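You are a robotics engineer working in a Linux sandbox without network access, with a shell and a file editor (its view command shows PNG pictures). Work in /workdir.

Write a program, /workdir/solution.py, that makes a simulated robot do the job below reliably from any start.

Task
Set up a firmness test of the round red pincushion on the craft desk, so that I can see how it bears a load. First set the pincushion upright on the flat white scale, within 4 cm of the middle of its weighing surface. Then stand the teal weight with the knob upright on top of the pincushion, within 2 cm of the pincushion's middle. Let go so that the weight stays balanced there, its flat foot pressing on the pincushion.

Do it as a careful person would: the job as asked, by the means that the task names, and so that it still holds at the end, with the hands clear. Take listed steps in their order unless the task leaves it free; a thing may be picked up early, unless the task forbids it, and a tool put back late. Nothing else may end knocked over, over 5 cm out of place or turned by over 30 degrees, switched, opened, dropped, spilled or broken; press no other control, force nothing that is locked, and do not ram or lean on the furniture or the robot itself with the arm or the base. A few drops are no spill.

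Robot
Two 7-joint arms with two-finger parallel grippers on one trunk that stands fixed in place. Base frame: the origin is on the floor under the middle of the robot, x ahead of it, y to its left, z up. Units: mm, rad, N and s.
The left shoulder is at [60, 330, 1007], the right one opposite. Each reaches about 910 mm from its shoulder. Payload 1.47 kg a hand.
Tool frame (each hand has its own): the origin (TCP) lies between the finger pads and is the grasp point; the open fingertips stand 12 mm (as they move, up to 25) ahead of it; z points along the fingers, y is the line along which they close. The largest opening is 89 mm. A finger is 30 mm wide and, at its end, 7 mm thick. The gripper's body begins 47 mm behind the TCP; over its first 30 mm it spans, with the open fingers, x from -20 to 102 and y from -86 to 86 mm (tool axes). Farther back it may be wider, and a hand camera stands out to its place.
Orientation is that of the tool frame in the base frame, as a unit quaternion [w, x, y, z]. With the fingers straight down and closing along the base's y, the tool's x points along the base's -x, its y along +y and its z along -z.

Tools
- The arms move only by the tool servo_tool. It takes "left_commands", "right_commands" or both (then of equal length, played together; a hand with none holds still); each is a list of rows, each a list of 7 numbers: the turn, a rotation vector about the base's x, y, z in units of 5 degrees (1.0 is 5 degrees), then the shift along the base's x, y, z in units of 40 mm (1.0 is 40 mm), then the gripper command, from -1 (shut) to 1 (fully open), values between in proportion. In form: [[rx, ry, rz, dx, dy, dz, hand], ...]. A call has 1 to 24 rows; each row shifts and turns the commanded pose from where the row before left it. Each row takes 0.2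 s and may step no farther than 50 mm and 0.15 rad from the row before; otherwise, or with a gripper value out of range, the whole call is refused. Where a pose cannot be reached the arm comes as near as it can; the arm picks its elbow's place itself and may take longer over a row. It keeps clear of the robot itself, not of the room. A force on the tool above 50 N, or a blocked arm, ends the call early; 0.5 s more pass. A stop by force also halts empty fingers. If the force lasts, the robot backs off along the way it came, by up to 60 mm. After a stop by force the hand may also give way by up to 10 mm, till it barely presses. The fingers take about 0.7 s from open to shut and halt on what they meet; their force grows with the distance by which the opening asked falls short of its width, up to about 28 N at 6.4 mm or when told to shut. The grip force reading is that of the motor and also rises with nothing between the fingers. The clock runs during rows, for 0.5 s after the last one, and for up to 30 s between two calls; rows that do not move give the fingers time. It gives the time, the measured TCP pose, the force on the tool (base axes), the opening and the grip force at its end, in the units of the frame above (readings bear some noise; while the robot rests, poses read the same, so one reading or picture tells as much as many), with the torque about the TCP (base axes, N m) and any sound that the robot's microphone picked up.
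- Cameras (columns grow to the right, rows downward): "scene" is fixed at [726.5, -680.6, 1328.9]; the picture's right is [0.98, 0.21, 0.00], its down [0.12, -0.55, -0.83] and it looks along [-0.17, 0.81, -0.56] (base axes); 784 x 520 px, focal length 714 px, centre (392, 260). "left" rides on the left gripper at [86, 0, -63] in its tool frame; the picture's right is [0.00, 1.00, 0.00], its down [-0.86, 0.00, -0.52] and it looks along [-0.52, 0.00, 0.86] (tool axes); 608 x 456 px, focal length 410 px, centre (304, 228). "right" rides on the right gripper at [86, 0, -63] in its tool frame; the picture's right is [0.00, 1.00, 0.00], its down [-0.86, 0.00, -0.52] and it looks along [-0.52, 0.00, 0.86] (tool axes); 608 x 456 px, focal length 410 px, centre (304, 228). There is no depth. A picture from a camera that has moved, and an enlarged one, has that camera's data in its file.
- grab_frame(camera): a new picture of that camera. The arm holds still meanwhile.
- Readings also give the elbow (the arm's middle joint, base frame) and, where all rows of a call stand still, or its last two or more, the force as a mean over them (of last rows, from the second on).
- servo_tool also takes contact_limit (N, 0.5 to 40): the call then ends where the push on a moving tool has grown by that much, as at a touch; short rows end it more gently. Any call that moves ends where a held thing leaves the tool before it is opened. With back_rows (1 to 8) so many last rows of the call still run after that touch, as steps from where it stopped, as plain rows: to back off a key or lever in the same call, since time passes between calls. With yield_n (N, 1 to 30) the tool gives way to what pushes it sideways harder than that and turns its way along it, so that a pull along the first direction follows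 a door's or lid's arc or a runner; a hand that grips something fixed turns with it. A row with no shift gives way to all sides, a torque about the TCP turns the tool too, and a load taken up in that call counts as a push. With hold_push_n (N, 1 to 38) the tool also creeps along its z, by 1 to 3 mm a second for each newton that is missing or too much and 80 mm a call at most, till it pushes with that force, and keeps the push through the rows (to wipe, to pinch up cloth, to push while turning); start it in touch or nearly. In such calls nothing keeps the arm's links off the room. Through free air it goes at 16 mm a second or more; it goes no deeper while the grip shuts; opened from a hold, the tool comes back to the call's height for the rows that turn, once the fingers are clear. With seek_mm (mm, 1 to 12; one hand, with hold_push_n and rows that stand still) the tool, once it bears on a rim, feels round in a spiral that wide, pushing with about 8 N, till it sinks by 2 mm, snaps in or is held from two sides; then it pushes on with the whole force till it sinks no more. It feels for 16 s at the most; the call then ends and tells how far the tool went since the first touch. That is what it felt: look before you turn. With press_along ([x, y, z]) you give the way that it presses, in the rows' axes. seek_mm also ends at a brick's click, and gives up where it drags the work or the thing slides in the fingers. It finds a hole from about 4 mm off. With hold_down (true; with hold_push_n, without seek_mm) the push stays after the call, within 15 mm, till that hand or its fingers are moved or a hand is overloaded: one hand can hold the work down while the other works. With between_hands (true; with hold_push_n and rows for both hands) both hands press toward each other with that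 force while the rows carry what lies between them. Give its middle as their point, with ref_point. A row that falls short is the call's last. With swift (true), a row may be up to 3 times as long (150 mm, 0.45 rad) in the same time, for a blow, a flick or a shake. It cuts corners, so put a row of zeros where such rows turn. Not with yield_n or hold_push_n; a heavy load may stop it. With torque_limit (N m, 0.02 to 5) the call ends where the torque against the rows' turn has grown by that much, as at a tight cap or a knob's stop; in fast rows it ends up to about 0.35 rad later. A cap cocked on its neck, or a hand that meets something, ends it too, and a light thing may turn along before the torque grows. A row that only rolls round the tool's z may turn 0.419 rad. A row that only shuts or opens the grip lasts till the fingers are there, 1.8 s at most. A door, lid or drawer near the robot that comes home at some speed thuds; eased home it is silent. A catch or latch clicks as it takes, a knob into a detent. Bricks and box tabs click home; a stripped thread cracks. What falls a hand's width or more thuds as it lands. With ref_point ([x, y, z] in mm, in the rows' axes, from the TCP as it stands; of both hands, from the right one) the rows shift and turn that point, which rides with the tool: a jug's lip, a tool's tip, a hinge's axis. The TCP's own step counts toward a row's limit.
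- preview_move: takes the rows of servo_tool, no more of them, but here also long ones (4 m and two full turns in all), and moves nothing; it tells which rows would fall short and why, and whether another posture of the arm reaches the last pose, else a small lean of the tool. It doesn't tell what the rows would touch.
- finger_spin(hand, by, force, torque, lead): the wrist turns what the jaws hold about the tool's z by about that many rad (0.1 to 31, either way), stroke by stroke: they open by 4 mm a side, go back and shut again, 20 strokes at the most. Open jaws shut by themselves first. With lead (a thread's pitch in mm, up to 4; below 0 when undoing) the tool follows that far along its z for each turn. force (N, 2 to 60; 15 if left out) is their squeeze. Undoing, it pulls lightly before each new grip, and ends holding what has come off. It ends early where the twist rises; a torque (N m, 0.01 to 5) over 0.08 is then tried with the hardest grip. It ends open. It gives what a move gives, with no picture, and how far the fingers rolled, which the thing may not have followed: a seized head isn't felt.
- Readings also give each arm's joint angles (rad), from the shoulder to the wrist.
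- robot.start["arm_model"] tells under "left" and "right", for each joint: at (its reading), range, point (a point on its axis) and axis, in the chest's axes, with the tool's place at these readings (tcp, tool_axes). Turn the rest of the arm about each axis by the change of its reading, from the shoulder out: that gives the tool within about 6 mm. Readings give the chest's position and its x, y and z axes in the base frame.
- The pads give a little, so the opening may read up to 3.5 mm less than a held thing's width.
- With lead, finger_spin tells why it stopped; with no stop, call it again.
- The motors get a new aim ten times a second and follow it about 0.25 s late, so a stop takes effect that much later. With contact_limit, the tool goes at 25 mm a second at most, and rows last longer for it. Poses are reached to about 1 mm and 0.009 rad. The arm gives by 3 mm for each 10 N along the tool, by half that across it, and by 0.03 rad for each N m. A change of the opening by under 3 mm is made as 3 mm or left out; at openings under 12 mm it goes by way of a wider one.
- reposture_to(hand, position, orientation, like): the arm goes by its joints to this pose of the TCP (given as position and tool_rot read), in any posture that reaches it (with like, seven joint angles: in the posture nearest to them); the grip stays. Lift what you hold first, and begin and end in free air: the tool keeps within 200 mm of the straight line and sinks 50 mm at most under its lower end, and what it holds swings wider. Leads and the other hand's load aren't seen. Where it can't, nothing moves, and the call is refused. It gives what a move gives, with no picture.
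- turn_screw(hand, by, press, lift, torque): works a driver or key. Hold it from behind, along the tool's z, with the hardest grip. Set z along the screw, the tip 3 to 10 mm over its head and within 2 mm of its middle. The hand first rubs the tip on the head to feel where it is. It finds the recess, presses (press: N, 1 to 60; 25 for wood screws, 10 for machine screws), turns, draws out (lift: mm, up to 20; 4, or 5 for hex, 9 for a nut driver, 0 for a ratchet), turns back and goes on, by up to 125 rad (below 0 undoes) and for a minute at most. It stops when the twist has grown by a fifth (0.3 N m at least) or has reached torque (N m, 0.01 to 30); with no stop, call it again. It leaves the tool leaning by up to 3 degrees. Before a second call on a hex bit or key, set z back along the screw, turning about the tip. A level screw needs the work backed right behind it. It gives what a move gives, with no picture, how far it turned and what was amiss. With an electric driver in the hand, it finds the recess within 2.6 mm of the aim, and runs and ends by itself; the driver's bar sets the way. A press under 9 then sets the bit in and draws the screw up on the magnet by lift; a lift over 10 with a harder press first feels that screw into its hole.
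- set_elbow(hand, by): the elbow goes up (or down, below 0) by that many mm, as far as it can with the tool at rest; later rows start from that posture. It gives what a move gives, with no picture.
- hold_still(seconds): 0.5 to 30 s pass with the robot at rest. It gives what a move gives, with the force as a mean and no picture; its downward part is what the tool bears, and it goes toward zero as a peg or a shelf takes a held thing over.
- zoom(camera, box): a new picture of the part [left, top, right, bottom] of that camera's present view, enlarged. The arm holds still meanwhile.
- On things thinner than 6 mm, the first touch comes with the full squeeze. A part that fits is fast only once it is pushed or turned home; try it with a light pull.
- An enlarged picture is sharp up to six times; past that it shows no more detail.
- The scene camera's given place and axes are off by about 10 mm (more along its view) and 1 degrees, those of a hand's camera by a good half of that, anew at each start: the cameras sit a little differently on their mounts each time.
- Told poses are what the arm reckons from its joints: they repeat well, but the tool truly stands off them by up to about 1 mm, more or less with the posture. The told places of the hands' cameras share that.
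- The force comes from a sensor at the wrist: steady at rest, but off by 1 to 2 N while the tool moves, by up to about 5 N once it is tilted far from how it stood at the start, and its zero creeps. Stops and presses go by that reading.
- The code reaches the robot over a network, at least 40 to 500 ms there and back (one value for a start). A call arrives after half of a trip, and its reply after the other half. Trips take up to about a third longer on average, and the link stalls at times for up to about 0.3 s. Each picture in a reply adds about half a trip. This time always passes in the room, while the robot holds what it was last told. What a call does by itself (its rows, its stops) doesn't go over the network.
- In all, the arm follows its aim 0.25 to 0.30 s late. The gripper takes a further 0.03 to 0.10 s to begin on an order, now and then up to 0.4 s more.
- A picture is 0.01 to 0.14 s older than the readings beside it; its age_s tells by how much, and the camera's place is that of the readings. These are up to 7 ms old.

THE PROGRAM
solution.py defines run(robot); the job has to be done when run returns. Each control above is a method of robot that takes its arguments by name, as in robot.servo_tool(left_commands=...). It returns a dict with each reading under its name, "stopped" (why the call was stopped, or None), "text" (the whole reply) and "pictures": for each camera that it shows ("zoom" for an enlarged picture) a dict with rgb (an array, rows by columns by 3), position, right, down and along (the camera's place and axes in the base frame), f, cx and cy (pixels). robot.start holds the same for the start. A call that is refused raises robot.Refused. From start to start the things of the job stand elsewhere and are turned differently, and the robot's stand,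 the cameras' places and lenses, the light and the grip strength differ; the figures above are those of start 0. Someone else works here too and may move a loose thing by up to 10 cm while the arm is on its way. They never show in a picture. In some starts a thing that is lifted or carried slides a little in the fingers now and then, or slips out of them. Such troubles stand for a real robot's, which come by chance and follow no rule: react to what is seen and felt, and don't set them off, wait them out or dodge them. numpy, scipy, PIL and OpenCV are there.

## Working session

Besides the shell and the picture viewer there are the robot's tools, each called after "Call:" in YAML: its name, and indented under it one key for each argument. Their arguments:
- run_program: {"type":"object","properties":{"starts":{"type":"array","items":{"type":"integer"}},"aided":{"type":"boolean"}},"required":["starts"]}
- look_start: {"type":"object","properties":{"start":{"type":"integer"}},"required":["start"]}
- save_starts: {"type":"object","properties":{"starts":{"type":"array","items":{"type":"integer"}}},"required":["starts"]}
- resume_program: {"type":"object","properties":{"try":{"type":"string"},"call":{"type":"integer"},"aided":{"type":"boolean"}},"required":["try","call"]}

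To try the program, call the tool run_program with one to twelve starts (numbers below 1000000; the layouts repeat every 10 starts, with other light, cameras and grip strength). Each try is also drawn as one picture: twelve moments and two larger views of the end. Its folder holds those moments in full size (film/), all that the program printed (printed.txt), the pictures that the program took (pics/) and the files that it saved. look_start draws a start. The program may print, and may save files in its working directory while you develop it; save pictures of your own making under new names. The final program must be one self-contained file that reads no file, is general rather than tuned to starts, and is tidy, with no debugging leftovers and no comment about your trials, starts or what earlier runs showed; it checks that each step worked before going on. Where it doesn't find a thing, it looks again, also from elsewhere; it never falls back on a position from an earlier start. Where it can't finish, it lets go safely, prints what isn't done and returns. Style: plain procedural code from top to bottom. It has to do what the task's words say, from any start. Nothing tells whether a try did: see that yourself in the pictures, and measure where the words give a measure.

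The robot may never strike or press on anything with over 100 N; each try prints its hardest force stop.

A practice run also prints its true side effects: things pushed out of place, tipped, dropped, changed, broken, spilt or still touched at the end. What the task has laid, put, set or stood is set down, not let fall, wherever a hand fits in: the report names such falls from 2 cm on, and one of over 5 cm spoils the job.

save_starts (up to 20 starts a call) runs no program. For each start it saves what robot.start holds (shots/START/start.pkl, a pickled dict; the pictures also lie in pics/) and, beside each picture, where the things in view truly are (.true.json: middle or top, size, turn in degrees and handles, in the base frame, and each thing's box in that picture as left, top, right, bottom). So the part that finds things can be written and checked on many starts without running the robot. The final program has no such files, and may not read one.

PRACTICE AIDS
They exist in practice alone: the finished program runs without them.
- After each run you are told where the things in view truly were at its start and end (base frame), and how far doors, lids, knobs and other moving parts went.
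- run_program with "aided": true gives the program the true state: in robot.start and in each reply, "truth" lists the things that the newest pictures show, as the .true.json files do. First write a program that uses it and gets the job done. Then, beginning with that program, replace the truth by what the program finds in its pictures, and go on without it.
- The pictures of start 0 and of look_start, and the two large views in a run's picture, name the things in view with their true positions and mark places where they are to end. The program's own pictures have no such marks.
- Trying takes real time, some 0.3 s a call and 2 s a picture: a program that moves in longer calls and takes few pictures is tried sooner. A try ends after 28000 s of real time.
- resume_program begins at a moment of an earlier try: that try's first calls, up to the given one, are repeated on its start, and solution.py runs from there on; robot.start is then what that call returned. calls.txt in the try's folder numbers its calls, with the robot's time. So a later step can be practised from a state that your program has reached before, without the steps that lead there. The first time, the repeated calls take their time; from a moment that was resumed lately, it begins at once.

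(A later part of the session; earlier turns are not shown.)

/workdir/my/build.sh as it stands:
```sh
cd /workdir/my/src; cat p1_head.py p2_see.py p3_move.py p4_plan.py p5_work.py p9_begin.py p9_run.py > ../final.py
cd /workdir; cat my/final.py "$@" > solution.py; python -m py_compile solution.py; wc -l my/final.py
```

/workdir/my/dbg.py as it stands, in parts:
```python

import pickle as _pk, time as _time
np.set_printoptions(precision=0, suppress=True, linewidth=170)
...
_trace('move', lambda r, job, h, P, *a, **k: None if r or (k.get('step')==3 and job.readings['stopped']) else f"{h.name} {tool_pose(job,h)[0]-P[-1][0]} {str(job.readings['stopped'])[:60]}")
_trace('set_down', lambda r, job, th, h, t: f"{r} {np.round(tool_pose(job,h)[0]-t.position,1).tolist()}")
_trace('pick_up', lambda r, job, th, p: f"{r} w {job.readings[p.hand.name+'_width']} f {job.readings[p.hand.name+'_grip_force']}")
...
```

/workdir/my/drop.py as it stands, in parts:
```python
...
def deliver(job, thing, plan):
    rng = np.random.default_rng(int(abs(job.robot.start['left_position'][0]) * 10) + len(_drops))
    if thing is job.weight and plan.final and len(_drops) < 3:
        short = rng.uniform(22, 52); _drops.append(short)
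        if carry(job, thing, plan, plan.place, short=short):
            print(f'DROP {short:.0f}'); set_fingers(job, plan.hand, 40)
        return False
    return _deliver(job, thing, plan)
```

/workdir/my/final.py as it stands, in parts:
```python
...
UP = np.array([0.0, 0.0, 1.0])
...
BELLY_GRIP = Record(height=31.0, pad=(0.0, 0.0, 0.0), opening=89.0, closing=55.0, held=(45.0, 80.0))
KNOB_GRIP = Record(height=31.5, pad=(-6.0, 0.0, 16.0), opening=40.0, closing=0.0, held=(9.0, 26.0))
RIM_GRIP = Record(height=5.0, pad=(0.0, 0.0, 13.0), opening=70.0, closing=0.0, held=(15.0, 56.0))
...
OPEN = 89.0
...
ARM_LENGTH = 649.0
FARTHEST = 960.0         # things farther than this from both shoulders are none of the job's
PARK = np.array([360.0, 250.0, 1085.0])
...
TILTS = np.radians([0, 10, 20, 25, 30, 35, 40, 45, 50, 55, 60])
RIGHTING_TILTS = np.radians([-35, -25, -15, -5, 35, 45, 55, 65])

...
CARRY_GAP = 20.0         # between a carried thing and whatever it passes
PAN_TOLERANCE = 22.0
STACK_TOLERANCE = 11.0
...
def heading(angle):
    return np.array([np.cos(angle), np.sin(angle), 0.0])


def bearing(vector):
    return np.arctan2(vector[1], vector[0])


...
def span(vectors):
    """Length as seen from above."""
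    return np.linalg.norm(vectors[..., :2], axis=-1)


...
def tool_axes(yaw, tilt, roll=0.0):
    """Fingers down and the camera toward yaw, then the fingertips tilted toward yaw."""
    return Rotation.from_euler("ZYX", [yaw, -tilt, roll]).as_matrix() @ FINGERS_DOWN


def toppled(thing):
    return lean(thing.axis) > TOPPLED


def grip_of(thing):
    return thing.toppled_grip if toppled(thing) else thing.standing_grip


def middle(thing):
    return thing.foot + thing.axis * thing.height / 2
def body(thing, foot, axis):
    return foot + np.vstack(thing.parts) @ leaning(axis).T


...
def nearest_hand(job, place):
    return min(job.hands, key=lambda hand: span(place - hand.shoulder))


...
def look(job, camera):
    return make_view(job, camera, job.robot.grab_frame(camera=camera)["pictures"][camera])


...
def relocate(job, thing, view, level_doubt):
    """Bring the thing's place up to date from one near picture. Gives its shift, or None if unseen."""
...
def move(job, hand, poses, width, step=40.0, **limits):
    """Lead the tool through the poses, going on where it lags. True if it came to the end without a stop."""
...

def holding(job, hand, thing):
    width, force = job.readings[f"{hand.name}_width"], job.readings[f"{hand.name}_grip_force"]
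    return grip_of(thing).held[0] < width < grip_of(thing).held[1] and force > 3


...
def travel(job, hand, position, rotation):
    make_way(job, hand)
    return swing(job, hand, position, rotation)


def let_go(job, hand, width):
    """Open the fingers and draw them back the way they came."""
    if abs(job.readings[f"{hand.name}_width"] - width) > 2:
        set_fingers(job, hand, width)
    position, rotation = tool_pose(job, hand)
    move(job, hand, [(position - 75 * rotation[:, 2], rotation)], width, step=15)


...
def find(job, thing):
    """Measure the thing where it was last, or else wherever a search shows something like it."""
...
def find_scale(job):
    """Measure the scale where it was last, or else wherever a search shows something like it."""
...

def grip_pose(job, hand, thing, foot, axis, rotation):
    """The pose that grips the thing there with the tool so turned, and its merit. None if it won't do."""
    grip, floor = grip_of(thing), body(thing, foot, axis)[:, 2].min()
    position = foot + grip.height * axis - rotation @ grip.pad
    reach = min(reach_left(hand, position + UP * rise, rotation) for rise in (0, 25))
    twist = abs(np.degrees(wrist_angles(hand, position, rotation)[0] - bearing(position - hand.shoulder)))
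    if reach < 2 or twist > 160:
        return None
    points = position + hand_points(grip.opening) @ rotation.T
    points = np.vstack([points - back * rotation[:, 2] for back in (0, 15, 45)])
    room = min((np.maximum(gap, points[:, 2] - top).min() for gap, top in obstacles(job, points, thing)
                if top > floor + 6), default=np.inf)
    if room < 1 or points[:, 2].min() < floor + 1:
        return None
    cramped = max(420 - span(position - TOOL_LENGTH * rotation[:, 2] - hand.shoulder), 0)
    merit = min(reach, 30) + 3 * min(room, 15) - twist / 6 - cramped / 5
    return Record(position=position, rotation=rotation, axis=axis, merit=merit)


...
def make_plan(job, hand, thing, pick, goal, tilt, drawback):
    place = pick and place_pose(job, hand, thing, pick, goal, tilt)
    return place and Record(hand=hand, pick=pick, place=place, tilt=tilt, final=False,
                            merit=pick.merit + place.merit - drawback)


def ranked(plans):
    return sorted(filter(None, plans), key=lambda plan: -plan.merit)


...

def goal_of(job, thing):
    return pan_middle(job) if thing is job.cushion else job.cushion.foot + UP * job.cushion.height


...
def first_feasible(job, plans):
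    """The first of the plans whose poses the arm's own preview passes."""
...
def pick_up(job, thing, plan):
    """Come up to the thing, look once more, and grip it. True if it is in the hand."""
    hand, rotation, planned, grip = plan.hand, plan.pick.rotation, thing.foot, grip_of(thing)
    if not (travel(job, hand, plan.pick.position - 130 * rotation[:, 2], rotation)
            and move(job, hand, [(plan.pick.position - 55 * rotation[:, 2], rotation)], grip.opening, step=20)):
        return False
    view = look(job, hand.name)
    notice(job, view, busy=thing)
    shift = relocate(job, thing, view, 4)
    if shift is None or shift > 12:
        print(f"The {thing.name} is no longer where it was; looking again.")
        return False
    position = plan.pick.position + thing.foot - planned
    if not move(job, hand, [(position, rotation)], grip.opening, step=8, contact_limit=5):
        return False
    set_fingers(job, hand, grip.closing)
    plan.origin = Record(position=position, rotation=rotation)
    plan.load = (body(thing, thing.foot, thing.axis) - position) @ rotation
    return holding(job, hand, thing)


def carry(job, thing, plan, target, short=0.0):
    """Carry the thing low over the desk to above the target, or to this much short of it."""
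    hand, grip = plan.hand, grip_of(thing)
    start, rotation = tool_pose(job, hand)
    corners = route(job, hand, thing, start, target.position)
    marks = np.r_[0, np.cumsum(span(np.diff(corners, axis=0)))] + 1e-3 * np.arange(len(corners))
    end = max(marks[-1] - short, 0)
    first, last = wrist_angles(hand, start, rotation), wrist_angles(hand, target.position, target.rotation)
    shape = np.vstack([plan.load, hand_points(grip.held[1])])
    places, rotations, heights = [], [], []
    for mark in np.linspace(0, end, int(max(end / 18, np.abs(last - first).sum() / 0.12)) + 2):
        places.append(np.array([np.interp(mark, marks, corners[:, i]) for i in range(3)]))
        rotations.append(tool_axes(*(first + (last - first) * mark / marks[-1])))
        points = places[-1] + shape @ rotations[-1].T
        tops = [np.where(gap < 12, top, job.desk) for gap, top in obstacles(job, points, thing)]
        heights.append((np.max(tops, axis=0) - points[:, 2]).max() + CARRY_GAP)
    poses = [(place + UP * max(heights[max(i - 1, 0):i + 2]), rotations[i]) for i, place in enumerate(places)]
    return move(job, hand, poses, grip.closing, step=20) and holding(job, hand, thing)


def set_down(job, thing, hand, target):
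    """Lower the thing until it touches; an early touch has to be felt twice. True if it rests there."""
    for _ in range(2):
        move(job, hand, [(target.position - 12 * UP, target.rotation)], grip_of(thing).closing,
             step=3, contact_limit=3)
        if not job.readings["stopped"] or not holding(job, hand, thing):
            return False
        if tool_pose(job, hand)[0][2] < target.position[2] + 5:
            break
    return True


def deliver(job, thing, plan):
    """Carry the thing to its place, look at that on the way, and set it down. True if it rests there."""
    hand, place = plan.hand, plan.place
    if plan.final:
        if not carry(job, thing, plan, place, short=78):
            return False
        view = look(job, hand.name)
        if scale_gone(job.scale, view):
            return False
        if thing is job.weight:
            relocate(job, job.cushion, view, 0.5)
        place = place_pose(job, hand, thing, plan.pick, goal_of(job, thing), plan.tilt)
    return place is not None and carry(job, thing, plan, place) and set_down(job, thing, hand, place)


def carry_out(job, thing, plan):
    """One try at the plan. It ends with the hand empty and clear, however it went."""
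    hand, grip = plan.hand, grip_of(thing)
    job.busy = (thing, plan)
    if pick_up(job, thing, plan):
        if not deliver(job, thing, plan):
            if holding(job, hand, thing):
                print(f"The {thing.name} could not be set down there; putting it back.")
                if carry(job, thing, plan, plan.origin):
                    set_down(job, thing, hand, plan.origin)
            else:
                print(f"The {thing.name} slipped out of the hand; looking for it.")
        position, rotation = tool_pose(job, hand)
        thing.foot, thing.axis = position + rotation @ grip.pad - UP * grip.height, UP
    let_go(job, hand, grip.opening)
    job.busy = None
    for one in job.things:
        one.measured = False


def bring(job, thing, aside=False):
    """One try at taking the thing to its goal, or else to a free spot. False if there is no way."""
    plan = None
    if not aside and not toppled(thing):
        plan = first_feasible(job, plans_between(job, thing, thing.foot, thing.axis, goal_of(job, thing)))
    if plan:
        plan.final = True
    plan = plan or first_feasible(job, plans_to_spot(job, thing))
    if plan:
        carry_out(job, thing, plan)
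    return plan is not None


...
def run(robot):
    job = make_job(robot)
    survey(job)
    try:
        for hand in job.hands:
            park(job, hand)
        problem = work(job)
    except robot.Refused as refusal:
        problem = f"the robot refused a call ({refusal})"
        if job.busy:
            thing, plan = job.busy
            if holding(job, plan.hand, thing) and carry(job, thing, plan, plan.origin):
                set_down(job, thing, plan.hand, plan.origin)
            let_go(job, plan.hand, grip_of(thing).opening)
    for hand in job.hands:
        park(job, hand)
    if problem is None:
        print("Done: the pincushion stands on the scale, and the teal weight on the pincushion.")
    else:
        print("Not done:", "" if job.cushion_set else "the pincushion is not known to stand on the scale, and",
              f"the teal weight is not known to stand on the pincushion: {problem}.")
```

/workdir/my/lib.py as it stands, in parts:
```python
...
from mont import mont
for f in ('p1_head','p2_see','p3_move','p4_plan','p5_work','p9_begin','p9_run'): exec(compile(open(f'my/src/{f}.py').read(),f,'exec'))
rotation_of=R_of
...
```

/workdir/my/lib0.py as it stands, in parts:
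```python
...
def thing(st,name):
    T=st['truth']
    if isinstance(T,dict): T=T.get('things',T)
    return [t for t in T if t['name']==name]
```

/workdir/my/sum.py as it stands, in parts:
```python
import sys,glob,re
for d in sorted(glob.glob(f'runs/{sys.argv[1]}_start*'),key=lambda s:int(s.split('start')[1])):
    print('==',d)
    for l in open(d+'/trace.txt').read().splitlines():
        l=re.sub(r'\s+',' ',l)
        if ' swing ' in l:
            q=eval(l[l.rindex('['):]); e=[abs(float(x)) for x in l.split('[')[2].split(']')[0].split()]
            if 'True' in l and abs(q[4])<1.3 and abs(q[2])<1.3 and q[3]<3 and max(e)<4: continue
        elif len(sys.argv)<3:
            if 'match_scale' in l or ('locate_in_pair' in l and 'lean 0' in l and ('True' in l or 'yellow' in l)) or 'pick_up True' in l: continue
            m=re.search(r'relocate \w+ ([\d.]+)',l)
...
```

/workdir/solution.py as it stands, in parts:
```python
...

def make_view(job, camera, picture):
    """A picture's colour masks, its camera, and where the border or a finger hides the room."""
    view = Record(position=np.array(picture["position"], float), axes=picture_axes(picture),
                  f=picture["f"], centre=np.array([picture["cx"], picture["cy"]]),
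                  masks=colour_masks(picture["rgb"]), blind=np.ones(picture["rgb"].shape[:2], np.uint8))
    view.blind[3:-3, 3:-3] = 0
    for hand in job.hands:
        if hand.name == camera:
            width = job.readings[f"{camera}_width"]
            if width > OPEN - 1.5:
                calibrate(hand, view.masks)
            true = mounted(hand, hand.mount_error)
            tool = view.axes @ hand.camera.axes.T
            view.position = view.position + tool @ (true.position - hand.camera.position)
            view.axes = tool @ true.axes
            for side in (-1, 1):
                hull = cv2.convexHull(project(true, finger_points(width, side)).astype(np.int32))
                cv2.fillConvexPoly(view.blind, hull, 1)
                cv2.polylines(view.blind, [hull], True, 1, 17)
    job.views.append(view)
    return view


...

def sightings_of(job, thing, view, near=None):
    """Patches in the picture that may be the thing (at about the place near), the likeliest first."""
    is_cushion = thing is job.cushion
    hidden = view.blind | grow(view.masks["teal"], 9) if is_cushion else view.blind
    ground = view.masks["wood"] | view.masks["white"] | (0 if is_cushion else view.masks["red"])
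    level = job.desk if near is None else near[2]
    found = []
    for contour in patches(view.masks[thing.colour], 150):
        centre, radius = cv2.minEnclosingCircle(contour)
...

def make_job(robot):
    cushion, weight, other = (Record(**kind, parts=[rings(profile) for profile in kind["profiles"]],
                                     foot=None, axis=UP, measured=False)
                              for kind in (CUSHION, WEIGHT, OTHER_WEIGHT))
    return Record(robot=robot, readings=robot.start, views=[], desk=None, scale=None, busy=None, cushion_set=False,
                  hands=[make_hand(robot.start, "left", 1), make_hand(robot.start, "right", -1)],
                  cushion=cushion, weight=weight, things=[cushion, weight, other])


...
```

```bash
cd /workdir; cp -r my/src my/src_v1; python - <<'E'
import re
def sub(f, pairs):
    p=f'my/src/{f}.py'; s=open(p).read()
    for a,b in pairs:
        assert s.count(a)==1,(f,a,s.count(a))
        s=s.replace(a,b)
    open(p,'w').write(s)
sub('p1_head',[
('KNOB_GRIP = Record','PINCH_GRIP = Record(height=40.0, pad=(15.0, 0.0, 21.0), opening=89.0, closing=51.0, held=(45.0, 80.0))\nKNOB_GRIP = Record'),
('FARTHEST = 960.0 ','FARTHEST = 980.0 '),
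('RIGHTING_TILTS =','LONGEST_TILT = np.radians(58.5)   # the fingertips get farthest over the desk with this one\nRIGHTING_TILTS ='),
('PAN_TOLERANCE =','PINCH_SHORT = 24         # how far short of the pincushion\'s middle a pinch may still hold\nSLIDE = 70.0             # how far a pinched pincushion is drawn over the desk\nPAN_TOLERANCE ='),
('''def grip_of(thing):
    return thing.toppled_grip if toppled(thing) else thing.standing_grip


''',''),
])
sub('p3_move',[
('''def holding(job, hand, thing):
    width, force = job.readings[f"{hand.name}_width"], job.readings[f"{hand.name}_grip_force"]
    return grip_of(thing).held[0] < width < grip_of(thing).held[1] and force > 3
''','''def holding(job, hand, grip):
    width, force = job.readings[f"{hand.name}_width"], job.readings[f"{hand.name}_grip_force"]
    return grip.held[0] < width < grip.held[1] and force > 3
'''),
])
sub('p4_plan',[
('''def grip_pose(job, hand, thing, foot, axis, rotation):''','''def grip_pose(job, hand, thing, foot, axis, rotation, grip=None):'''),
('''    grip, floor = grip_of(thing), body(thing, foot, axis)[:, 2].min()
''','''    grip = grip or (thing.toppled_grip if toppled(thing) else thing.standing_grip)
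    floor = body(thing, foot, axis)[:, 2].min()
'''),
('rotation=rotation, axis=axis, merit=merit)','rotation=rotation, axis=axis, grip=grip, merit=merit)'),
('''    return place and Record(hand=hand, pick=pick, place=place, tilt=tilt, final=False,
''','''    return place and Record(hand=hand, grip=pick.grip, pick=pick, place=place, tilt=tilt, final=False,
'''),
('''def goal_of(job, thing):''','''def plans_to_slide(job, thing):
    """The ways to pinch the near side of a pincushion that is out of reach, and draw it closer."""
    plans = []
    for hand in job.hands:
        outward = heading(bearing(thing.foot - hand.shoulder))
        rotation = tool_axes(bearing(outward), LONGEST_TILT)
        for short in range(PINCH_SHORT + 1):
            pick, place = (grip_pose(job, hand, thing, thing.foot - back * outward, UP, rotation, PINCH_GRIP)
                           for back in (short, short + SLIDE))
            if pick and place:
                plans.append(Record(hand=hand, grip=PINCH_GRIP, pick=pick, place=place, merit=-short))
    return ranked(plans)


def goal_of(job, thing):'''),
])
sub('p5_work',[
('thing.foot, grip_of(thing)\n    if not (travel','thing.foot, plan.grip\n    if not (travel'),
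('''position) @ rotation
    return holding(job, hand, thing)''','''position) @ rotation
    return holding(job, hand, grip)'''),
('''    hand, grip = plan.hand, grip_of(thing)
    start,''','''    hand, grip = plan.hand, plan.grip
    start,'''),
('step=20) and holding(job, hand, thing)','step=20) and holding(job, hand, grip)'),
('def set_down(job, thing, hand, target):','def set_down(job, hand, grip, target):'),
('''target.rotation)], grip_of(thing).closing,
             step=3, contact_limit=3)
        if not job.readings["stopped"] or not holding(job, hand, thing):''','''target.rotation)], grip.closing, step=3, contact_limit=3)
        if not job.readings["stopped"] or not holding(job, hand, grip):'''),
('''    hand, place = plan.hand, plan.place
''','''    hand, place = plan.hand, plan.place
    if plan.grip is PINCH_GRIP:
        move(job, hand, [(place.position + 2 * UP, place.rotation)], plan.grip.closing, step=6, contact_limit=8)
        return True
'''),
('and set_down(job, thing, hand, place)','and set_down(job, hand, plan.grip, place)'),
('''    hand, grip = plan.hand, grip_of(thing)
    job.busy''','''    hand, grip = plan.hand, plan.grip
    job.busy'''),
('''            if holding(job, hand, thing):
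                print''','''            if holding(job, hand, grip):
                print'''),
('set_down(job, thing, hand, plan.origin)','set_down(job, hand, grip, plan.origin)'),
('''    if plan:
        carry_out(job, thing, plan)''','''    if not plan and thing is job.cushion and not aside:
        plan = first_feasible(job, plans_to_slide(job, thing))
    if plan:
        carry_out(job, thing, plan)'''),
])
sub('p9_run',[
('holding(job, plan.hand, thing)','holding(job, plan.hand, plan.grip)'),
('set_down(job, thing, plan.hand, plan.origin)','set_down(job, plan.hand, plan.grip, plan.origin)'),
('grip_of(thing).opening','plan.grip.opening'),
])
s=open('my/dbg.py').read().replace("lambda r, job, th, h, t: f\"{r} {np.round(tool_pose","lambda r, job, h, g, t: f\"{r} {np.round(tool_pose")
open('my/dbg.py','w').write(s)
E
grep -n grip_of my/src/*.py
cat > my/far.py <<'E'


_work = work
def work(job):
    """dev: push the cushion out to a given distance first"""
    c = job.cushion
    assert find(job, c) and find_scale(job)
    D = FAR[int(abs(job.robot.start['left_position'][0]) * 10) % len(FAR)]
    hand = nearest_hand(job, c.foot); out = heading(bearing(c.foot - hand.shoulder))
    rot = tool_axes(bearing(out), np.radians(58))
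    p = c.foot + UP * 30 - rot @ [15, 0, 24.5] - 36 * out
    travel(job, hand, p - 130 * rot[:, 2], rot)
    move(job, hand, [(p - 55 * rot[:, 2], rot)], 30, step=20)
    s = relocate(job, c, look(job, hand.name), 4)
    if s is None or s > 12:
        let_go(job, hand, OPEN); c.measured = False
        return work(job)
    move(job, hand, [(p - 15 * out, rot), (p + (D - span(c.foot - hand.shoulder) - 3) * out, rot)], 30, step=8)
    c.foot = c.foot + (D - span(c.foot - hand.shoulder)) * out
    let_go(job, hand, 30); c.measured = False
    find(job, c); print('PUSHED to', D, span(c.foot - hand.shoulder))
    return _work(job)
FAR = [885, 900, 915, 922, 927, 931]
E
bash my/build.sh my/far.py my/dbg.py
```

```text
988 my/final.py
```

Call:
run_program:
  starts: [0,1,2,9,6,10,11,19]

```text
start 0: the program ran to its end; ended at 158 s after 116 calls; force stops 0; side effects: none; picture: runs/012_start0/film.png
truly, at the start (base frame, mm): pincushion middle [852.0, -33.0, 784.0], turned -71.0 degrees; yarn scale pan top [700.0, 115.0, 778.0], turned -180.0 degrees; pattern weight middle [618.0, -213.0, 779.0], turned 168.0 degrees; yarn scale tare button middle [645.0, 219.0, 779.0], slid to -0.0 (shut 0.0, open 2.0); yarn scale middle [700.0, 133.0, 769.0], turned -180.0 degrees
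truly, at the end (base frame, mm): pincushion middle [703.0, 119.0, 802.0], turned -53.0 degrees; yarn scale pan top [700.0, 115.0, 778.0], turned -180.0 degrees; pattern weight middle [702.0, 119.0, 845.0], turned -167.0 degrees; yarn scale tare button middle [645.0, 219.0, 779.0], slid to -0.0 (shut 0.0, open 2.0)
truly, parts that move: yarn scale tare button slides from 0 (shut) to 2 (open) mm: -0 at the start, -0 to -0 on the way, -0 at the end
PUSHED to 922 918.4094537292743
Done: the pincushion stands on the scale, and the teal weight on the pincushion.

start 1: the program ran to its end; ended at 151 s after 97 calls; force stops 0; side effects: none; picture: runs/012_start1/film.png
truly, at the start (base frame, mm): pincushion middle [867.0, -17.0, 784.0], turned 11.0 degrees; yarn scale pan top [700.0, 295.0, 778.0], turned -180.0 degrees; pattern weight middle [633.0, 153.0, 779.0], turned -106.0 degrees; yarn scale tare button middle [645.0, 399.0, 779.0], slid to -0.0 (shut 0.0, open 2.0); yarn scale middle [700.0, 313.0, 769.0], turned -180.0 degrees; pattern weight middle [700.0, -57.0, 779.0], turned 0.0 degrees
truly, at the end (base frame, mm): pincushion middle [703.0, 297.0, 802.0], turned 26.0 degrees; pattern weight middle [704.0, 296.0, 845.0], turned -92.0 degrees; yarn scale tare button middle [645.0, 399.0, 779.0], slid to -0.0 (shut 0.0, open 2.0)
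truly, parts that move: yarn scale tare button slides from 0 (shut) to 2 (open) mm: -0 at the start, -0 to -0 on the way, -0 at the end
PUSHED to 915 907.4045097802999
Done: the pincushion stands on the scale, and the teal weight on the pincushion.

start 2: the program ran to its end; ended at 139 s after 97 calls; force stops 0; side effects: none; picture: runs/012_start2/film.png
truly, at the start (base frame, mm): pincushion middle [868.0, -145.0, 784.0], turned -10.0 degrees; yarn scale pan top [630.0, 132.0, 778.0], turned -180.0 degrees; pattern weight middle [601.0, -18.0, 779.0], turned -166.0 degrees; yarn scale tare button middle [575.0, 236.0, 779.0], slid to -0.0 (shut 0.0, open 2.0); yarn scale middle [630.0, 150.0, 769.0], turned -180.0 degrees; pattern weight middle [630.0, -220.0, 779.0], turned 0.0 degrees
truly, at the end (base frame, mm): pincushion middle [633.0, 134.0, 802.0], turned 20.0 degrees; pattern weight middle [633.0, 135.0, 845.0], turned -147.0 degrees; yarn scale tare button middle [575.0, 236.0, 779.0], slid to -0.0 (shut 0.0, open 2.0); pattern weight middle [630.0, -220.0, 779.0], turned 0.0 degrees; yarn scale middle [630.0, 150.0, 769.0], turned -180.0 degrees
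truly, parts that move: yarn scale tare button slides from 0 (shut) to 2 (open) mm: -0 at the start, -0 to -0 on the way, -0 at the end
PUSHED to 927 918.0056719144044
Done: the pincushion stands on the scale, and the teal weight on the pincushion.

start 9: the program ran to its end; ended at 53 s after 29 calls; force stops 0; side effects: none; picture: runs/012_start9/film.png
truly, at the start (base frame, mm): pincushion middle [898.0, -147.0, 784.0], turned 146.0 degrees; yarn scale pan top [748.0, 82.0, 778.0], turned -180.0 degrees; pattern weight middle [732.0, -356.0, 779.0], turned 171.0 degrees; yarn scale tare button middle [693.0, 186.0, 779.0], slid to -0.0 (shut 0.0, open 2.0); yarn scale middle [748.0, 100.0, 769.0], turned -180.0 degrees
truly, at the end (base frame, mm): pincushion middle [950.0, -135.0, 784.0], turned 146.0 degrees; yarn scale pan top [748.0, 82.0, 778.0], turned -180.0 degrees; pattern weight middle [732.0, -356.0, 779.0], turned 171.0 degrees
truly, parts that move: yarn scale tare button slides from 0 (shut) to 2 (open) mm: -0 at the start, -0 to -0 on the way, -0 at the end; pin tin lid turns from 0 (shut) to 105 (open) degrees: -0 at the start, -0 to -0 on the way, -0 at the end
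PUSHED to 922 909.2850731765988
Not done: the pincushion is not known to stand on the scale, and the teal weight is not known to stand on the pincushion: no hand can take the pincushion to the scale.

start 6: the program ran to its end; ended at 158 s after 105 calls; force stops 0; side effects: none; picture: runs/012_start6/film.png
truly, at the start (base frame, mm): pincushion middle [841.0, -79.0, 784.0], turned 115.0 degrees; yarn scale pan top [824.0, 132.0, 778.0], turned -180.0 degrees; pattern weight middle [770.0, -298.0, 779.0], turned 138.0 degrees; yarn scale tare button middle [769.0, 236.0, 779.0], slid to -0.0 (shut 0.0, open 2.0); yarn scale middle [824.0, 150.0, 769.0], turned -180.0 degrees
truly, at the end (base frame, mm): pincushion middle [822.0, 132.0, 802.0], turned 122.0 degrees; yarn scale pan top [824.0, 132.0, 778.0], turned -180.0 degrees; pattern weight middle [821.0, 132.0, 845.0], turned 167.0 degrees
truly, parts that move: yarn scale tare button slides from 0 (shut) to 2 (open) mm: -0 at the start, -0 to -0 on the way, -0 at the end
PUSHED to 900 834.863560411976
Done: the pincushion stands on the scale, and the teal weight on the pincushion.

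start 10: the program ran to its end; ended at 203 s after 139 calls; force stops 0; side effects: none; picture: runs/012_start10/film.png
truly, at the start (base frame, mm): pincushion middle [852.0, -33.0, 784.0], turned -71.0 degrees; yarn scale pan top [700.0, 115.0, 778.0], turned 180.0 degrees; pattern weight middle [618.0, -213.0, 779.0], turned 168.0 degrees; yarn scale tare button middle [645.0, 219.0, 779.0], slid to -0.0 (shut 0.0, open 2.0); pattern weight middle [700.0, -237.0, 779.0], turned 0.0 degrees; yarn scale middle [700.0, 133.0, 769.0], turned 180.0 degrees
truly, at the end (base frame, mm): pincushion middle [695.0, 113.0, 802.0], turned -70.0 degrees; yarn scale pan top [700.0, 115.0, 778.0], turned -180.0 degrees; pattern weight middle [696.0, 112.0, 845.0], turned -178.0 degrees; yarn scale tare button middle [645.0, 219.0, 779.0], slid to -0.0 (shut 0.0, open 2.0)
truly, parts that move: yarn scale tare button slides from 0 (shut) to 2 (open) mm: -0 at the start, -0 to -0 on the way, -0 at the end
PUSHED to 922 913.3295189726155
The pincushion is no longer where it was; looking again.
The teal weight slipped out of the hand; looking for it.
Done: the pincushion stands on the scale, and the teal weight on the pincushion.

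start 11: the program ran to its end; ended at 148 s after 100 calls; force stops 0; side effects: none; picture: runs/012_start11/film.png
truly, at the start (base frame, mm): pincushion middle [867.0, -17.0, 784.0], turned 11.0 degrees; yarn scale pan top [700.0, 295.0, 778.0], turned -180.0 degrees; pattern weight middle [633.0, 153.0, 779.0], turned -106.0 degrees; pattern weight middle [700.0, -57.0, 779.0], turned 0.0 degrees; yarn scale tare button middle [645.0, 399.0, 779.0], slid to -0.0 (shut 0.0, open 2.0); yarn scale middle [700.0, 313.0, 769.0], turned -180.0 degrees
truly, at the end (base frame, mm): pincushion middle [703.0, 297.0, 802.0], turned 27.0 degrees; pattern weight middle [704.0, 297.0, 845.0], turned -91.0 degrees; yarn scale tare button middle [645.0, 399.0, 779.0], slid to -0.0 (shut 0.0, open 2.0)
truly, parts that move: yarn scale tare button slides from 0 (shut) to 2 (open) mm: -0 at the start, -0 to -0 on the way, -0 at the end
PUSHED to 931 923.8147208920687
Done: the pincushion stands on the scale, and the teal weight on the pincushion.

start 19: the program ran to its end; ended at 184 s after 118 calls; force stops 0; side effects: none; picture: runs/012_start19/film.png
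truly, at the start (base frame, mm): pincushion middle [898.0, -147.0, 784.0], turned 146.0 degrees; yarn scale pan top [748.0, 82.0, 778.0], turned -180.0 degrees; pattern weight middle [732.0, -356.0, 779.0], turned 171.0 degrees; pattern weight middle [748.0, -270.0, 779.0], turned 0.0 degrees; yarn scale tare button middle [693.0, 186.0, 779.0], slid to -0.0 (shut 0.0, open 2.0); yarn scale middle [748.0, 100.0, 769.0], turned -180.0 degrees
truly, at the end (base frame, mm): pincushion middle [748.0, 83.0, 802.0], turned 159.0 degrees; yarn scale pan top [748.0, 82.0, 778.0], turned -180.0 degrees; pattern weight middle [748.0, 83.0, 845.0], turned -157.0 degrees
truly, parts that move: yarn scale tare button slides from 0 (shut) to 2 (open) mm: -0 at the start, -0 to -0 on the way, -0 at the end; pin tin lid turns from 0 (shut) to 105 (open) degrees: -0 at the start, -0 to -0 on the way, -0 at the end
PUSHED to 931 923.1692356449762
Done: the pincushion stands on the scale, and the teal weight on the pincushion.
```

```bash
cd /workdir; export OMP_NUM_THREADS=1 OPENBLAS_NUM_THREADS=1; cat runs/012_start9/trace.txt | cut -c1-170; python my/sum.py 012; python - <<'E'
import pickle
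L=pickle.load(open('runs/012_start9/log.pkl','rb'))
for i,(n,k,o) in enumerate(L):
    if n=='preview_move': print(i,o['text'][:900])
E
```

```text
[0s #0] match_scale [750.  90. 754.] -87 in 0.95 out 0.66
[5s #1] swing left True [-0.  0. -0.] [0.2, -0.6, 0.0, 2.2, 0.0, 1.5, 0.3]
[9s #2] swing right True [-0.  0. -0.] [0.3, -0.6, 0.0, 2.2, 0.0, 1.5, 0.3]
[13s #4] swing right True [-0. -1. -0.] [0.0, 0.8, 0.1, 1.4, 0.1, 0.3, -0.2]
[16s #7] swing right True [-1.  1.  0.] [0.5, 0.7, -0.2, 1.4, -0.0, 0.3, 0.2]
[16s #8] locate_in_pair red True [ 896. -149.  756.] lean 0 dir 0
[20s #10] swing right True [-0.  1.  1.] [0.5, 0.5, 0.0, 1.4, -0.0, 0.6, 0.0]
[20s #11] match_scale [745.  95. 774.] -90 in 0.92 out 0.89
[24s #13] swing right True [1. 0. 1.] [0.2, 0.7, 0.0, 2.1, 0.0, -0.6, -0.0]
[26s #15] relocate red 2.1 [ 898. -149.  757.]
[37s #20] swing right True [ 1. -0.  2.] [0.0, 0.9, 0.2, 1.2, -0.0, 0.3, -0.1]
[41s #24] swing right True [-1.  1. -0.] [0.5, 0.8, -0.2, 1.3, -0.0, 0.2, 0.2]
[41s #25] locate_in_pair red True [ 948. -137.  755.] lean 0 dir 0
[45s #27] swing right True [ 0. -0.  0.] [0.6, 0.5, 0.0, 1.4, -0.0, 0.7, 0.0]
[45s #28] match_scale [745.  95. 774.] 90 in 0.93 out 0.89
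[45s #28] first_feasible 0 plans none
[45s #28] first_feasible 0 plans none
[45s #28] first_feasible 0 plans none
[53s #29] swing right True [ 0. -0. -0.] [0.3, -0.6, 0.0, 2.2, 0.0, 1.5, 0.3]
== runs/012_start0
  [26s #17] relocate red 52.4 [843. -84. 761.]
  [62s #47] first_feasible 0 plans none
  [62s #47] first_feasible 0 plans none
  [62s #48] first_feasible 13 plans #0 right tilt [17. 58. -0.]->[17. 58. -0.] left 0 merit 47 75 to [836. -94. 798.]
  [93s #69] first_feasible 5 plans #0 right tilt [17. 55. 0.]->[35. 55. -0.] left 0 merit 74 75 to [700. 117. 809.]
  [112s #79] set_down True [0.7, 0.1, 1.3]
  [128s #96] first_feasible 18 plans #0 left tilt [-44. 30. -0.]->[-18. 30. 0.] left 0 merit 75 75 to [701. 121. 870.]
  [142s #104] relocate red None [703. 120. 774.]
  [146s #106] set_down True [-0.1, -1.2, 4.0]
== runs/012_start1
  [54s #32] first_feasible 0 plans none
  [54s #32] first_feasible 0 plans none
  [54s #33] first_feasible 50 plans #0 left tilt [-21. 58. -0.]->[-21. 58. -0.] left 0 merit 52 75 to [815. 38. 818.]
  [64s #37] relocate red 5.1 [899. 3. 778.]
  [86s #52] first_feasible 6 plans #0 left tilt [-21. 50. 0.]->[-3. 50. 0.] left 0 merit 75 75 to [700. 297. 808.]
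  [105s #62] set_down True [0.3, 0.2, 3.1]
  [121s #77] first_feasible 13 plans #0 left tilt [-17. 30. -0.]->[-3. 30. 0.] left 0 merit 75 75 to [700. 296. 873.]
  [138s #87] set_down True [-0.1, -0.6, 1.1]
== runs/012_start2
  [42s #29] first_feasible 0 plans none
  [42s #29] first_feasible 0 plans none
  [42s #30] first_feasible 13 plans #0 right tilt [13. 58. 0.]->[13. 58. 0.] left 0 merit 47 75 to [ 849. -148. 796.]
  [75s #51] first_feasible 6 plans #0 right tilt [13. 50. 0.]->[39. 50. 0.] left 0 merit 74 75 to [630. 132. 806.]
  [94s #61] set_down True [0.7, 0.1, 4.1]
  [112s #77] first_feasible 21 plans #0 left tilt [-33. 30. 0.]->[-19. 30. 0.] left 0 merit 75 75 to [628. 135. 871.]
  [128s #87] set_down True [0.4, 0.0, 4.8]
== runs/012_start6
  [30s #18] relocate red 6.6 [841. -86. 761.]
  [52s #32] first_feasible 0 plans none
  [54s #34] first_feasible 5 plans #0 right tilt [27. 40. -0.]->[21. 40. 0.] left 0 merit 61 75 to [735. -71. 791.]
  [70s #42] set_down True [-0.1, 0.5, 2.8]
  [84s #55] first_feasible 9 plans #0 left tilt [-31. 30. 0.]->[-15. 30. -0.] left 0 merit 75 75 to [820. 132. 809.]
  [101s #65] set_down True [0.2, -0.3, 3.5]
  [120s #83] first_feasible 3 plans #0 right tilt [ 2. 60. 0.]->[31. 60. -0.] left 0 merit 75 62 to [811. 125. 869.]
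  [131s #90] route [[ 730. -209. 0.]]
  [142s #94] set_down True [0.1, 0.4, 0.9]
== runs/012_start9
  [45s #28] first_feasible 0 plans none
  [45s #28] first_feasible 0 plans none
  [45s #28] first_feasible 0 plans none
== runs/012_start10
  [44s #29] first_feasible 0 plans none
  [44s #29] first_feasible 0 plans none
  [44s #30] first_feasible 29 plans #0 right tilt [21. 58. 0.]->[21. 58. 0.] left 0 merit 48 70 to [818. -44. 796.]
  [78s #51] first_feasible 9 plans #0 right tilt [21. 50. -0.]->[35. 50. 0.] left 0 merit 75 75 to [695. 112. 807.]
  [84s #55] relocate red 49.8 [807. -54. 759.]
  [84s #55] pick_up False w 88.9 f 0.1
  [98s #68] first_feasible 15 plans #0 right tilt [20. 30. 0.]->[35. 30. -0.] left 0 merit 75 75 to [695. 112. 807.]
  [118s #79] set_down True [-0.1, 0.3, 12.1]
  [138s #96] first_feasible 18 plans #0 left tilt [-44. 30. 0.]->[-19. 30. 0.] left 0 merit 75 75 to [691. 113. 872.]
  [150s #103] move left [ -45. -189. -30.] stopped in row 5 (left hand): the held thing left the tool; 
  REFUSED reposture_to it found no way there; nothing moved
  [169s #117] first_feasible 18 plans #0 left tilt [-44. 30. 0.]->[-19. 30. -0.] left 0 merit 75 75 to [691. 113. 873.]
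  [189s #128] set_down True [1.1, -0.3, 2.0]
== runs/012_start11
  [52s #32] first_feasible 0 plans none
  [52s #32] first_feasible 0 plans none
  [52s #33] first_feasible 10 plans #0 left tilt [-21. 58. 0.]->[-21. 58. 0.] left 0 merit 47 48 to [818. 43. 795.]
  [85s #54] first_feasible 5 plans #0 left tilt [-21. 55. -0.]->[-3. 55. -0.] left 0 merit 73 75 to [700. 297. 809.]
  [103s #64] set_down True [0.9, 0.1, 0.0]
  [120s #80] first_feasible 13 plans #0 left tilt [-17. 30. -0.]->[-3. 30. 0.] left 0 merit 75 75 to [699. 296. 872.]
  [137s #90] set_down True [-0.2, 0.7, 0.6]
== runs/012_start19
  [31s #17] relocate red 56.0 [ 931. -103. 761.]
  [72s #49] first_feasible 0 plans none
  [72s #49] first_feasible 0 plans none
  [72s #50] first_feasible 8 plans #0 right tilt [15. 58. -0.]->[15. 58. -0.] left 0 merit 48 75 to [ 844. -126. 800.]
  [107s #71] first_feasible 5 plans #0 right tilt [14. 55. 0.]->[31. 55. 0.] left 0 merit 70 75 to [745. 82. 811.]
  [128s #81] set_down True [1.1, -0.3, 1.5]
  [146s #96] first_feasible 8 plans #0 right tilt [-2. 30. -0.]->[31. 30. 0.] left 0 merit 75 75 to [746. 81. 875.]
  [159s #103] route [[ 652. -267. 0.]]
  [171s #108] set_down True [-0.4, 0.4, 0.4]
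```

```bash
cd /workdir; export OMP_NUM_THREADS=1 OPENBLAS_NUM_THREADS=1; grep -v swing runs/012_start1/trace.txt | cut -c1-130 | head -14; ls runs/012_start1/pics | grep png | tr '\n' ' '; python my/mont.py 'runs/012_start1/pics/0[0-4]*_left.png'; cat my/mont.py; sed -n 20,40p runs/012_start1/calls.txt
```

```text
[0s #0] match_scale [690. 320. 780.] -90 in 0.93 out 0.89
[17s #9] locate_in_pair red True [867. -17. 759.] lean 0 dir 0
[22s #13] match_scale [705. 320. 777.] -90 in 0.99 out 0.69
[33s #19] relocate red 1.4 [867. -17. 760.]
[51s #30] locate_in_pair red True [904.   3. 780.] lean 0 dir 0
[54s #32] match_scale [705. 320. 777.] 90 in 0.99 out 0.67
[54s #32] first_feasible 0 plans none
[54s #32] first_feasible 0 plans none
[54s #33] first_feasible 50 plans #0 left tilt [-21.  58.  -0.]->[-21.  58.  -0.] left 0 merit 52 75 to [815.  38. 818.]
[64s #37] relocate red 5.1 [899.   3. 778.]
[70s #39] pick_up True w 53.2 f 7.6
[83s #48] locate_in_pair red True [846.  24. 759.] lean 0 dir 0
[86s #51] match_scale [700. 315. 777.] 90 in 0.90 out 0.95
[86s #52] first_feasible 6 plans #0 left tilt [-21.  50.   0.]->[-3. 50.  0.] left 0 merit 75 75 to [700. 297. 808.]
000_left.png 000_right.png 000_scene.png 007_right.png 011_right.png 016_left.png 024_right.png 033_left.png 038_left.png 041_left.png 047_left.png 058_left.png 061_left.png 065_left.png 071_left.png 076_left.png 085_left.png 088_left.png 090_left.png 093_left.png 096_left.png 101_left.png 106_left.png 115_left.png 117_left.png 119_left.png import sys,glob,cv2,numpy as np
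def mont(files,out,cols=4,w=456):
    ims=[]
    for f in files:
        im=cv2.imread(f) if isinstance(f,str) else f
        h=int(w*.75); s=min(w/im.shape[1],h/im.shape[0])
        im=cv2.resize(im,None,fx=s,fy=s,interpolation=cv2.INTER_AREA)
        o=np.zeros((h,w,3),np.uint8); o[:min(h,im.shape[0]),:min(w,im.shape[1])]=im[:h,:w]
        if isinstance(f,str): cv2.putText(o,f.split('/')[-1][:-4],(5,20),0,.6,(0,255,255),2)
        ims.append(o)
    while len(ims)%cols: ims.append(ims[0]*0)
    cv2.imwrite(out,np.vstack([np.hstack(ims[i:i+cols]) for i in range(0,len(ims),cols)]))
if __name__=='__main__':
    fs=[]
    for a in sys.argv[1:]: fs+=sorted(glob.glob(a))
    mont(fs,'my/z.png',cols=5 if len(fs)>12 else 4,w=360 if len(fs)>12 else 456)
20 36.4 s servo_tool
21 38.1 s servo_tool
22 39.6 s servo_tool
23 42.6 s reposture_to
24 45.8 s reposture_to
25 46.8 s servo_tool
26 47.0 s grab_frame
27 48.2 s servo_tool
28 49.8 s reposture_to
29 50.7 s servo_tool
30 50.9 s grab_frame
31 53.5 s reposture_to
32 53.7 s grab_frame
33 58.4 s preview_move
34 61.4 s reposture_to
35 62.6 s servo_tool
36 64.3 s servo_tool
37 64.5 s grab_frame
38 67.5 s servo_tool
39 69.7 s servo_tool
40 73.8 s servo_tool
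```

View /workdir/my/z.png

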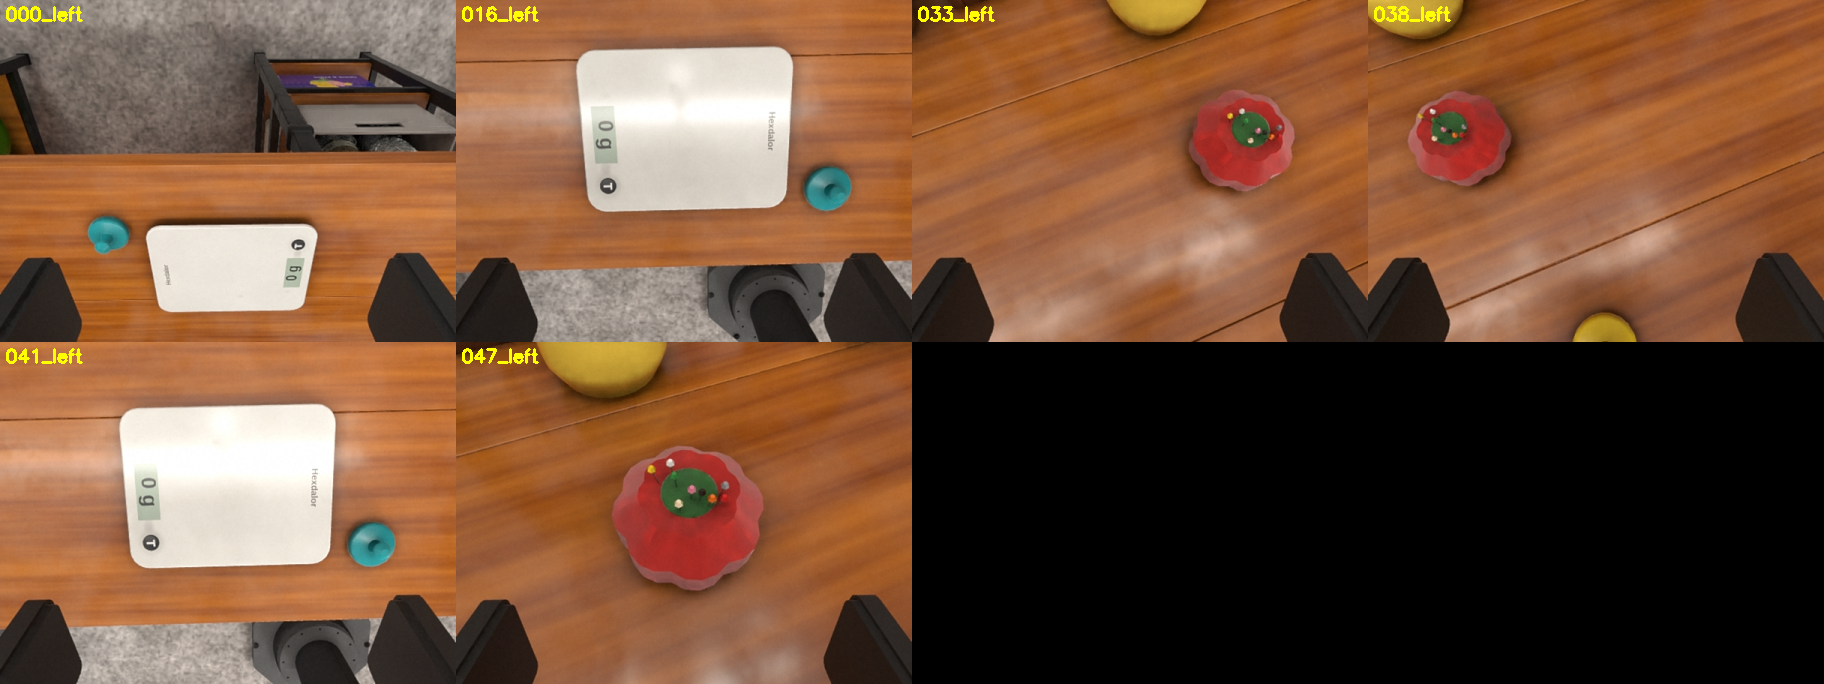

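```bash
cd /workdir; export OMP_NUM_THREADS=1 OPENBLAS_NUM_THREADS=1; cat > my/replay.py <<'E'
import pickle,sys,numpy as np
class Stop(Exception): pass
class Refused(Exception): pass
class Fake:
    Refused=Refused
    def __init__(s,path,upto): s.L=pickle.load(open(path,'rb')); s.i=0; s.start=s.L[0][2]; s.upto=upto; s.log=[]
    def __getattr__(s,n):
        def f(**k):
            if s.i>=s.upto or s.i+1>=len(s.L): raise Stop()
            if s.L[s.i+1][0]!=n:
                if n=='reposture_to': raise Refused()
                raise Stop(f'{n} vs {s.L[s.i+1][0]} at {s.i}')
            s.i+=1; return s.L[s.i][2]
        return f
def replay(d,upto,hook=None):
    G={}; src=open(d+'/solution.py').read(); src=src[:src.index('import pickle as _pk')]
    exec(compile(src,'sol','exec'),G); jobs=[]; mj=G['make_job']
    def make_job(r): jobs.append(mj(r)); return jobs[0]
    G['make_job']=make_job
    if hook: hook(G)
    try: G['run'](Fake(d+'/log.pkl',upto))
    except Stop as e: print('stopped',e)
    return G,jobs[0]
E
cat > my/e8.py <<'E'
import sys; sys.path.insert(0,'my')
from replay import *
np.set_printoptions(precision=1,suppress=True,linewidth=170)
def hook(G):
    mv=G['make_view']
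    def make_view(job,cam,pic):
        v=mv(job,cam,pic)
        h=[h for h in job.hands if h.name==cam]
        if h: print(job.robot.i,cam,h[0].mount_error,h[0].support,'age',pic.get('age_s'),'cam',v.position,[ (s.foot,round(s.misfit,2)) for s in G['sightings_of'](job,job.cushion,v,job.cushion.foot)])
        return v
    G['make_view']=make_view
G,job=replay('runs/012_start1',50,hook)
print('-----')
G,job=replay('runs/012_start9',28)
globals().update(G)
for t in job.things: print(t.name,t.foot,t.axis)
print(job.scale,job.desk)
hand=job.hands[1]; th=job.cushion
outward = heading(bearing(th.foot - hand.shoulder)); rotation = tool_axes(bearing(outward), LONGEST_TILT)
for short in range(0,25,4):
    print(short,[grip_pose(job, hand, th, th.foot - back * outward, UP, rotation, PINCH_GRIP) is not None for back in (short, short + SLIDE)])
E
python my/e8.py
```

```text
0 right [-6.4  2.   1.4  0.2  0.  -0.1] 55 age 0.052 cam [ 366.4 -120.8 1101.2] [(array([865.5, -18.5, 760.7]), np.float64(0.73))]
0 left [0. 0. 0. 0. 0. 0.] 20 age 0.027 cam [ 344.7  303.3 1084. ] []
5 right [-6.2  1.8  1.3 -0.1  0.  -0.1] 57 age 0.022 cam [ 826.5 -110.3 1031.6] [(array([867.2, -17.8, 760. ]), np.float64(0.86))]
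9 right [-6.2  1.8  1.3 -0.1  0.  -0.1] 57 age 0.044 cam [ 760.4   62.4 1029.3] [(array([866.3, -16.3, 761.1]), np.float64(0.73))]
13 left [0. 0. 0. 0. 0. 0.] 20 age 0.023 cam [ 736.4  319.7 1120.1] []
19 right [-6.2  1.8  1.3 -0.1  0.  -0.1] 57 age 0.026 cam [754.3 -63.4 918.6] [(array([866.9, -17.4, 760.3]), np.float64(0.89))]
26 left [0. 0. 0. 0. 0. 0.] 20 age 0.038 cam [ 855.8  108.6 1035.2] [(array([904.7,   2.5, 779.2]), np.float64(0.71))]
30 left [0. 0. 0. 0. 0. 0.] 20 age 0.046 cam [ 777.3  -71.2 1054.7] [(array([902.9,   2.8, 780.5]), np.float64(0.91))]
PUSHED to 915 907.4045097802999
32 left [0. 0. 0. 0. 0. 0.] 20 age 0.021 cam [ 746.2  317.8 1117.2] []
37 left [0. 0. 0. 0. 0. 0.] 20 age 0.023 cam [828.4  33.1 952.5] [(array([899.2,   2.8, 778.3]), np.float64(0.7))]
45 left [-12.2  -0.1  15.9  -1.9   0.    0. ] 55 age 0.042 cam [ 825.7  119.3 1036.5] [(array([846.3,  24.6, 761.5]), np.float64(0.7))]
48 left [-12.2   0.   15.9  -1.9   0.    0.1] 61 age 0.04 cam [ 756.4  -65.6 1016.6] [(array([846.1,  23.2, 759.9]), np.float64(0.71))]
stopped 
-----
PUSHED to 922 909.2850731765988
stopped 
pincushion [ 948.4 -136.8  755.2] [0. 0. 1.]
teal weight [ 737.2 -372.1  738.3] [0. 0. 1.]
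yellow weight [ 750.7 -253.3  774.8] [0. 0. 1.]
namespace(score=np.float64(1.8171946165057384), middle=array([745. ,  95. , 773.9]), angle=np.float64(1.5707963267948966), inner=np.float64(0.9268537074148295), outer=np.float64(0.8903409090909089)) 755.9245496447282
0 [False, False]
4 [True, False]
8 [True, False]
12 [True, False]
16 [True, False]
20 [True, False]
24 [True, False]
```

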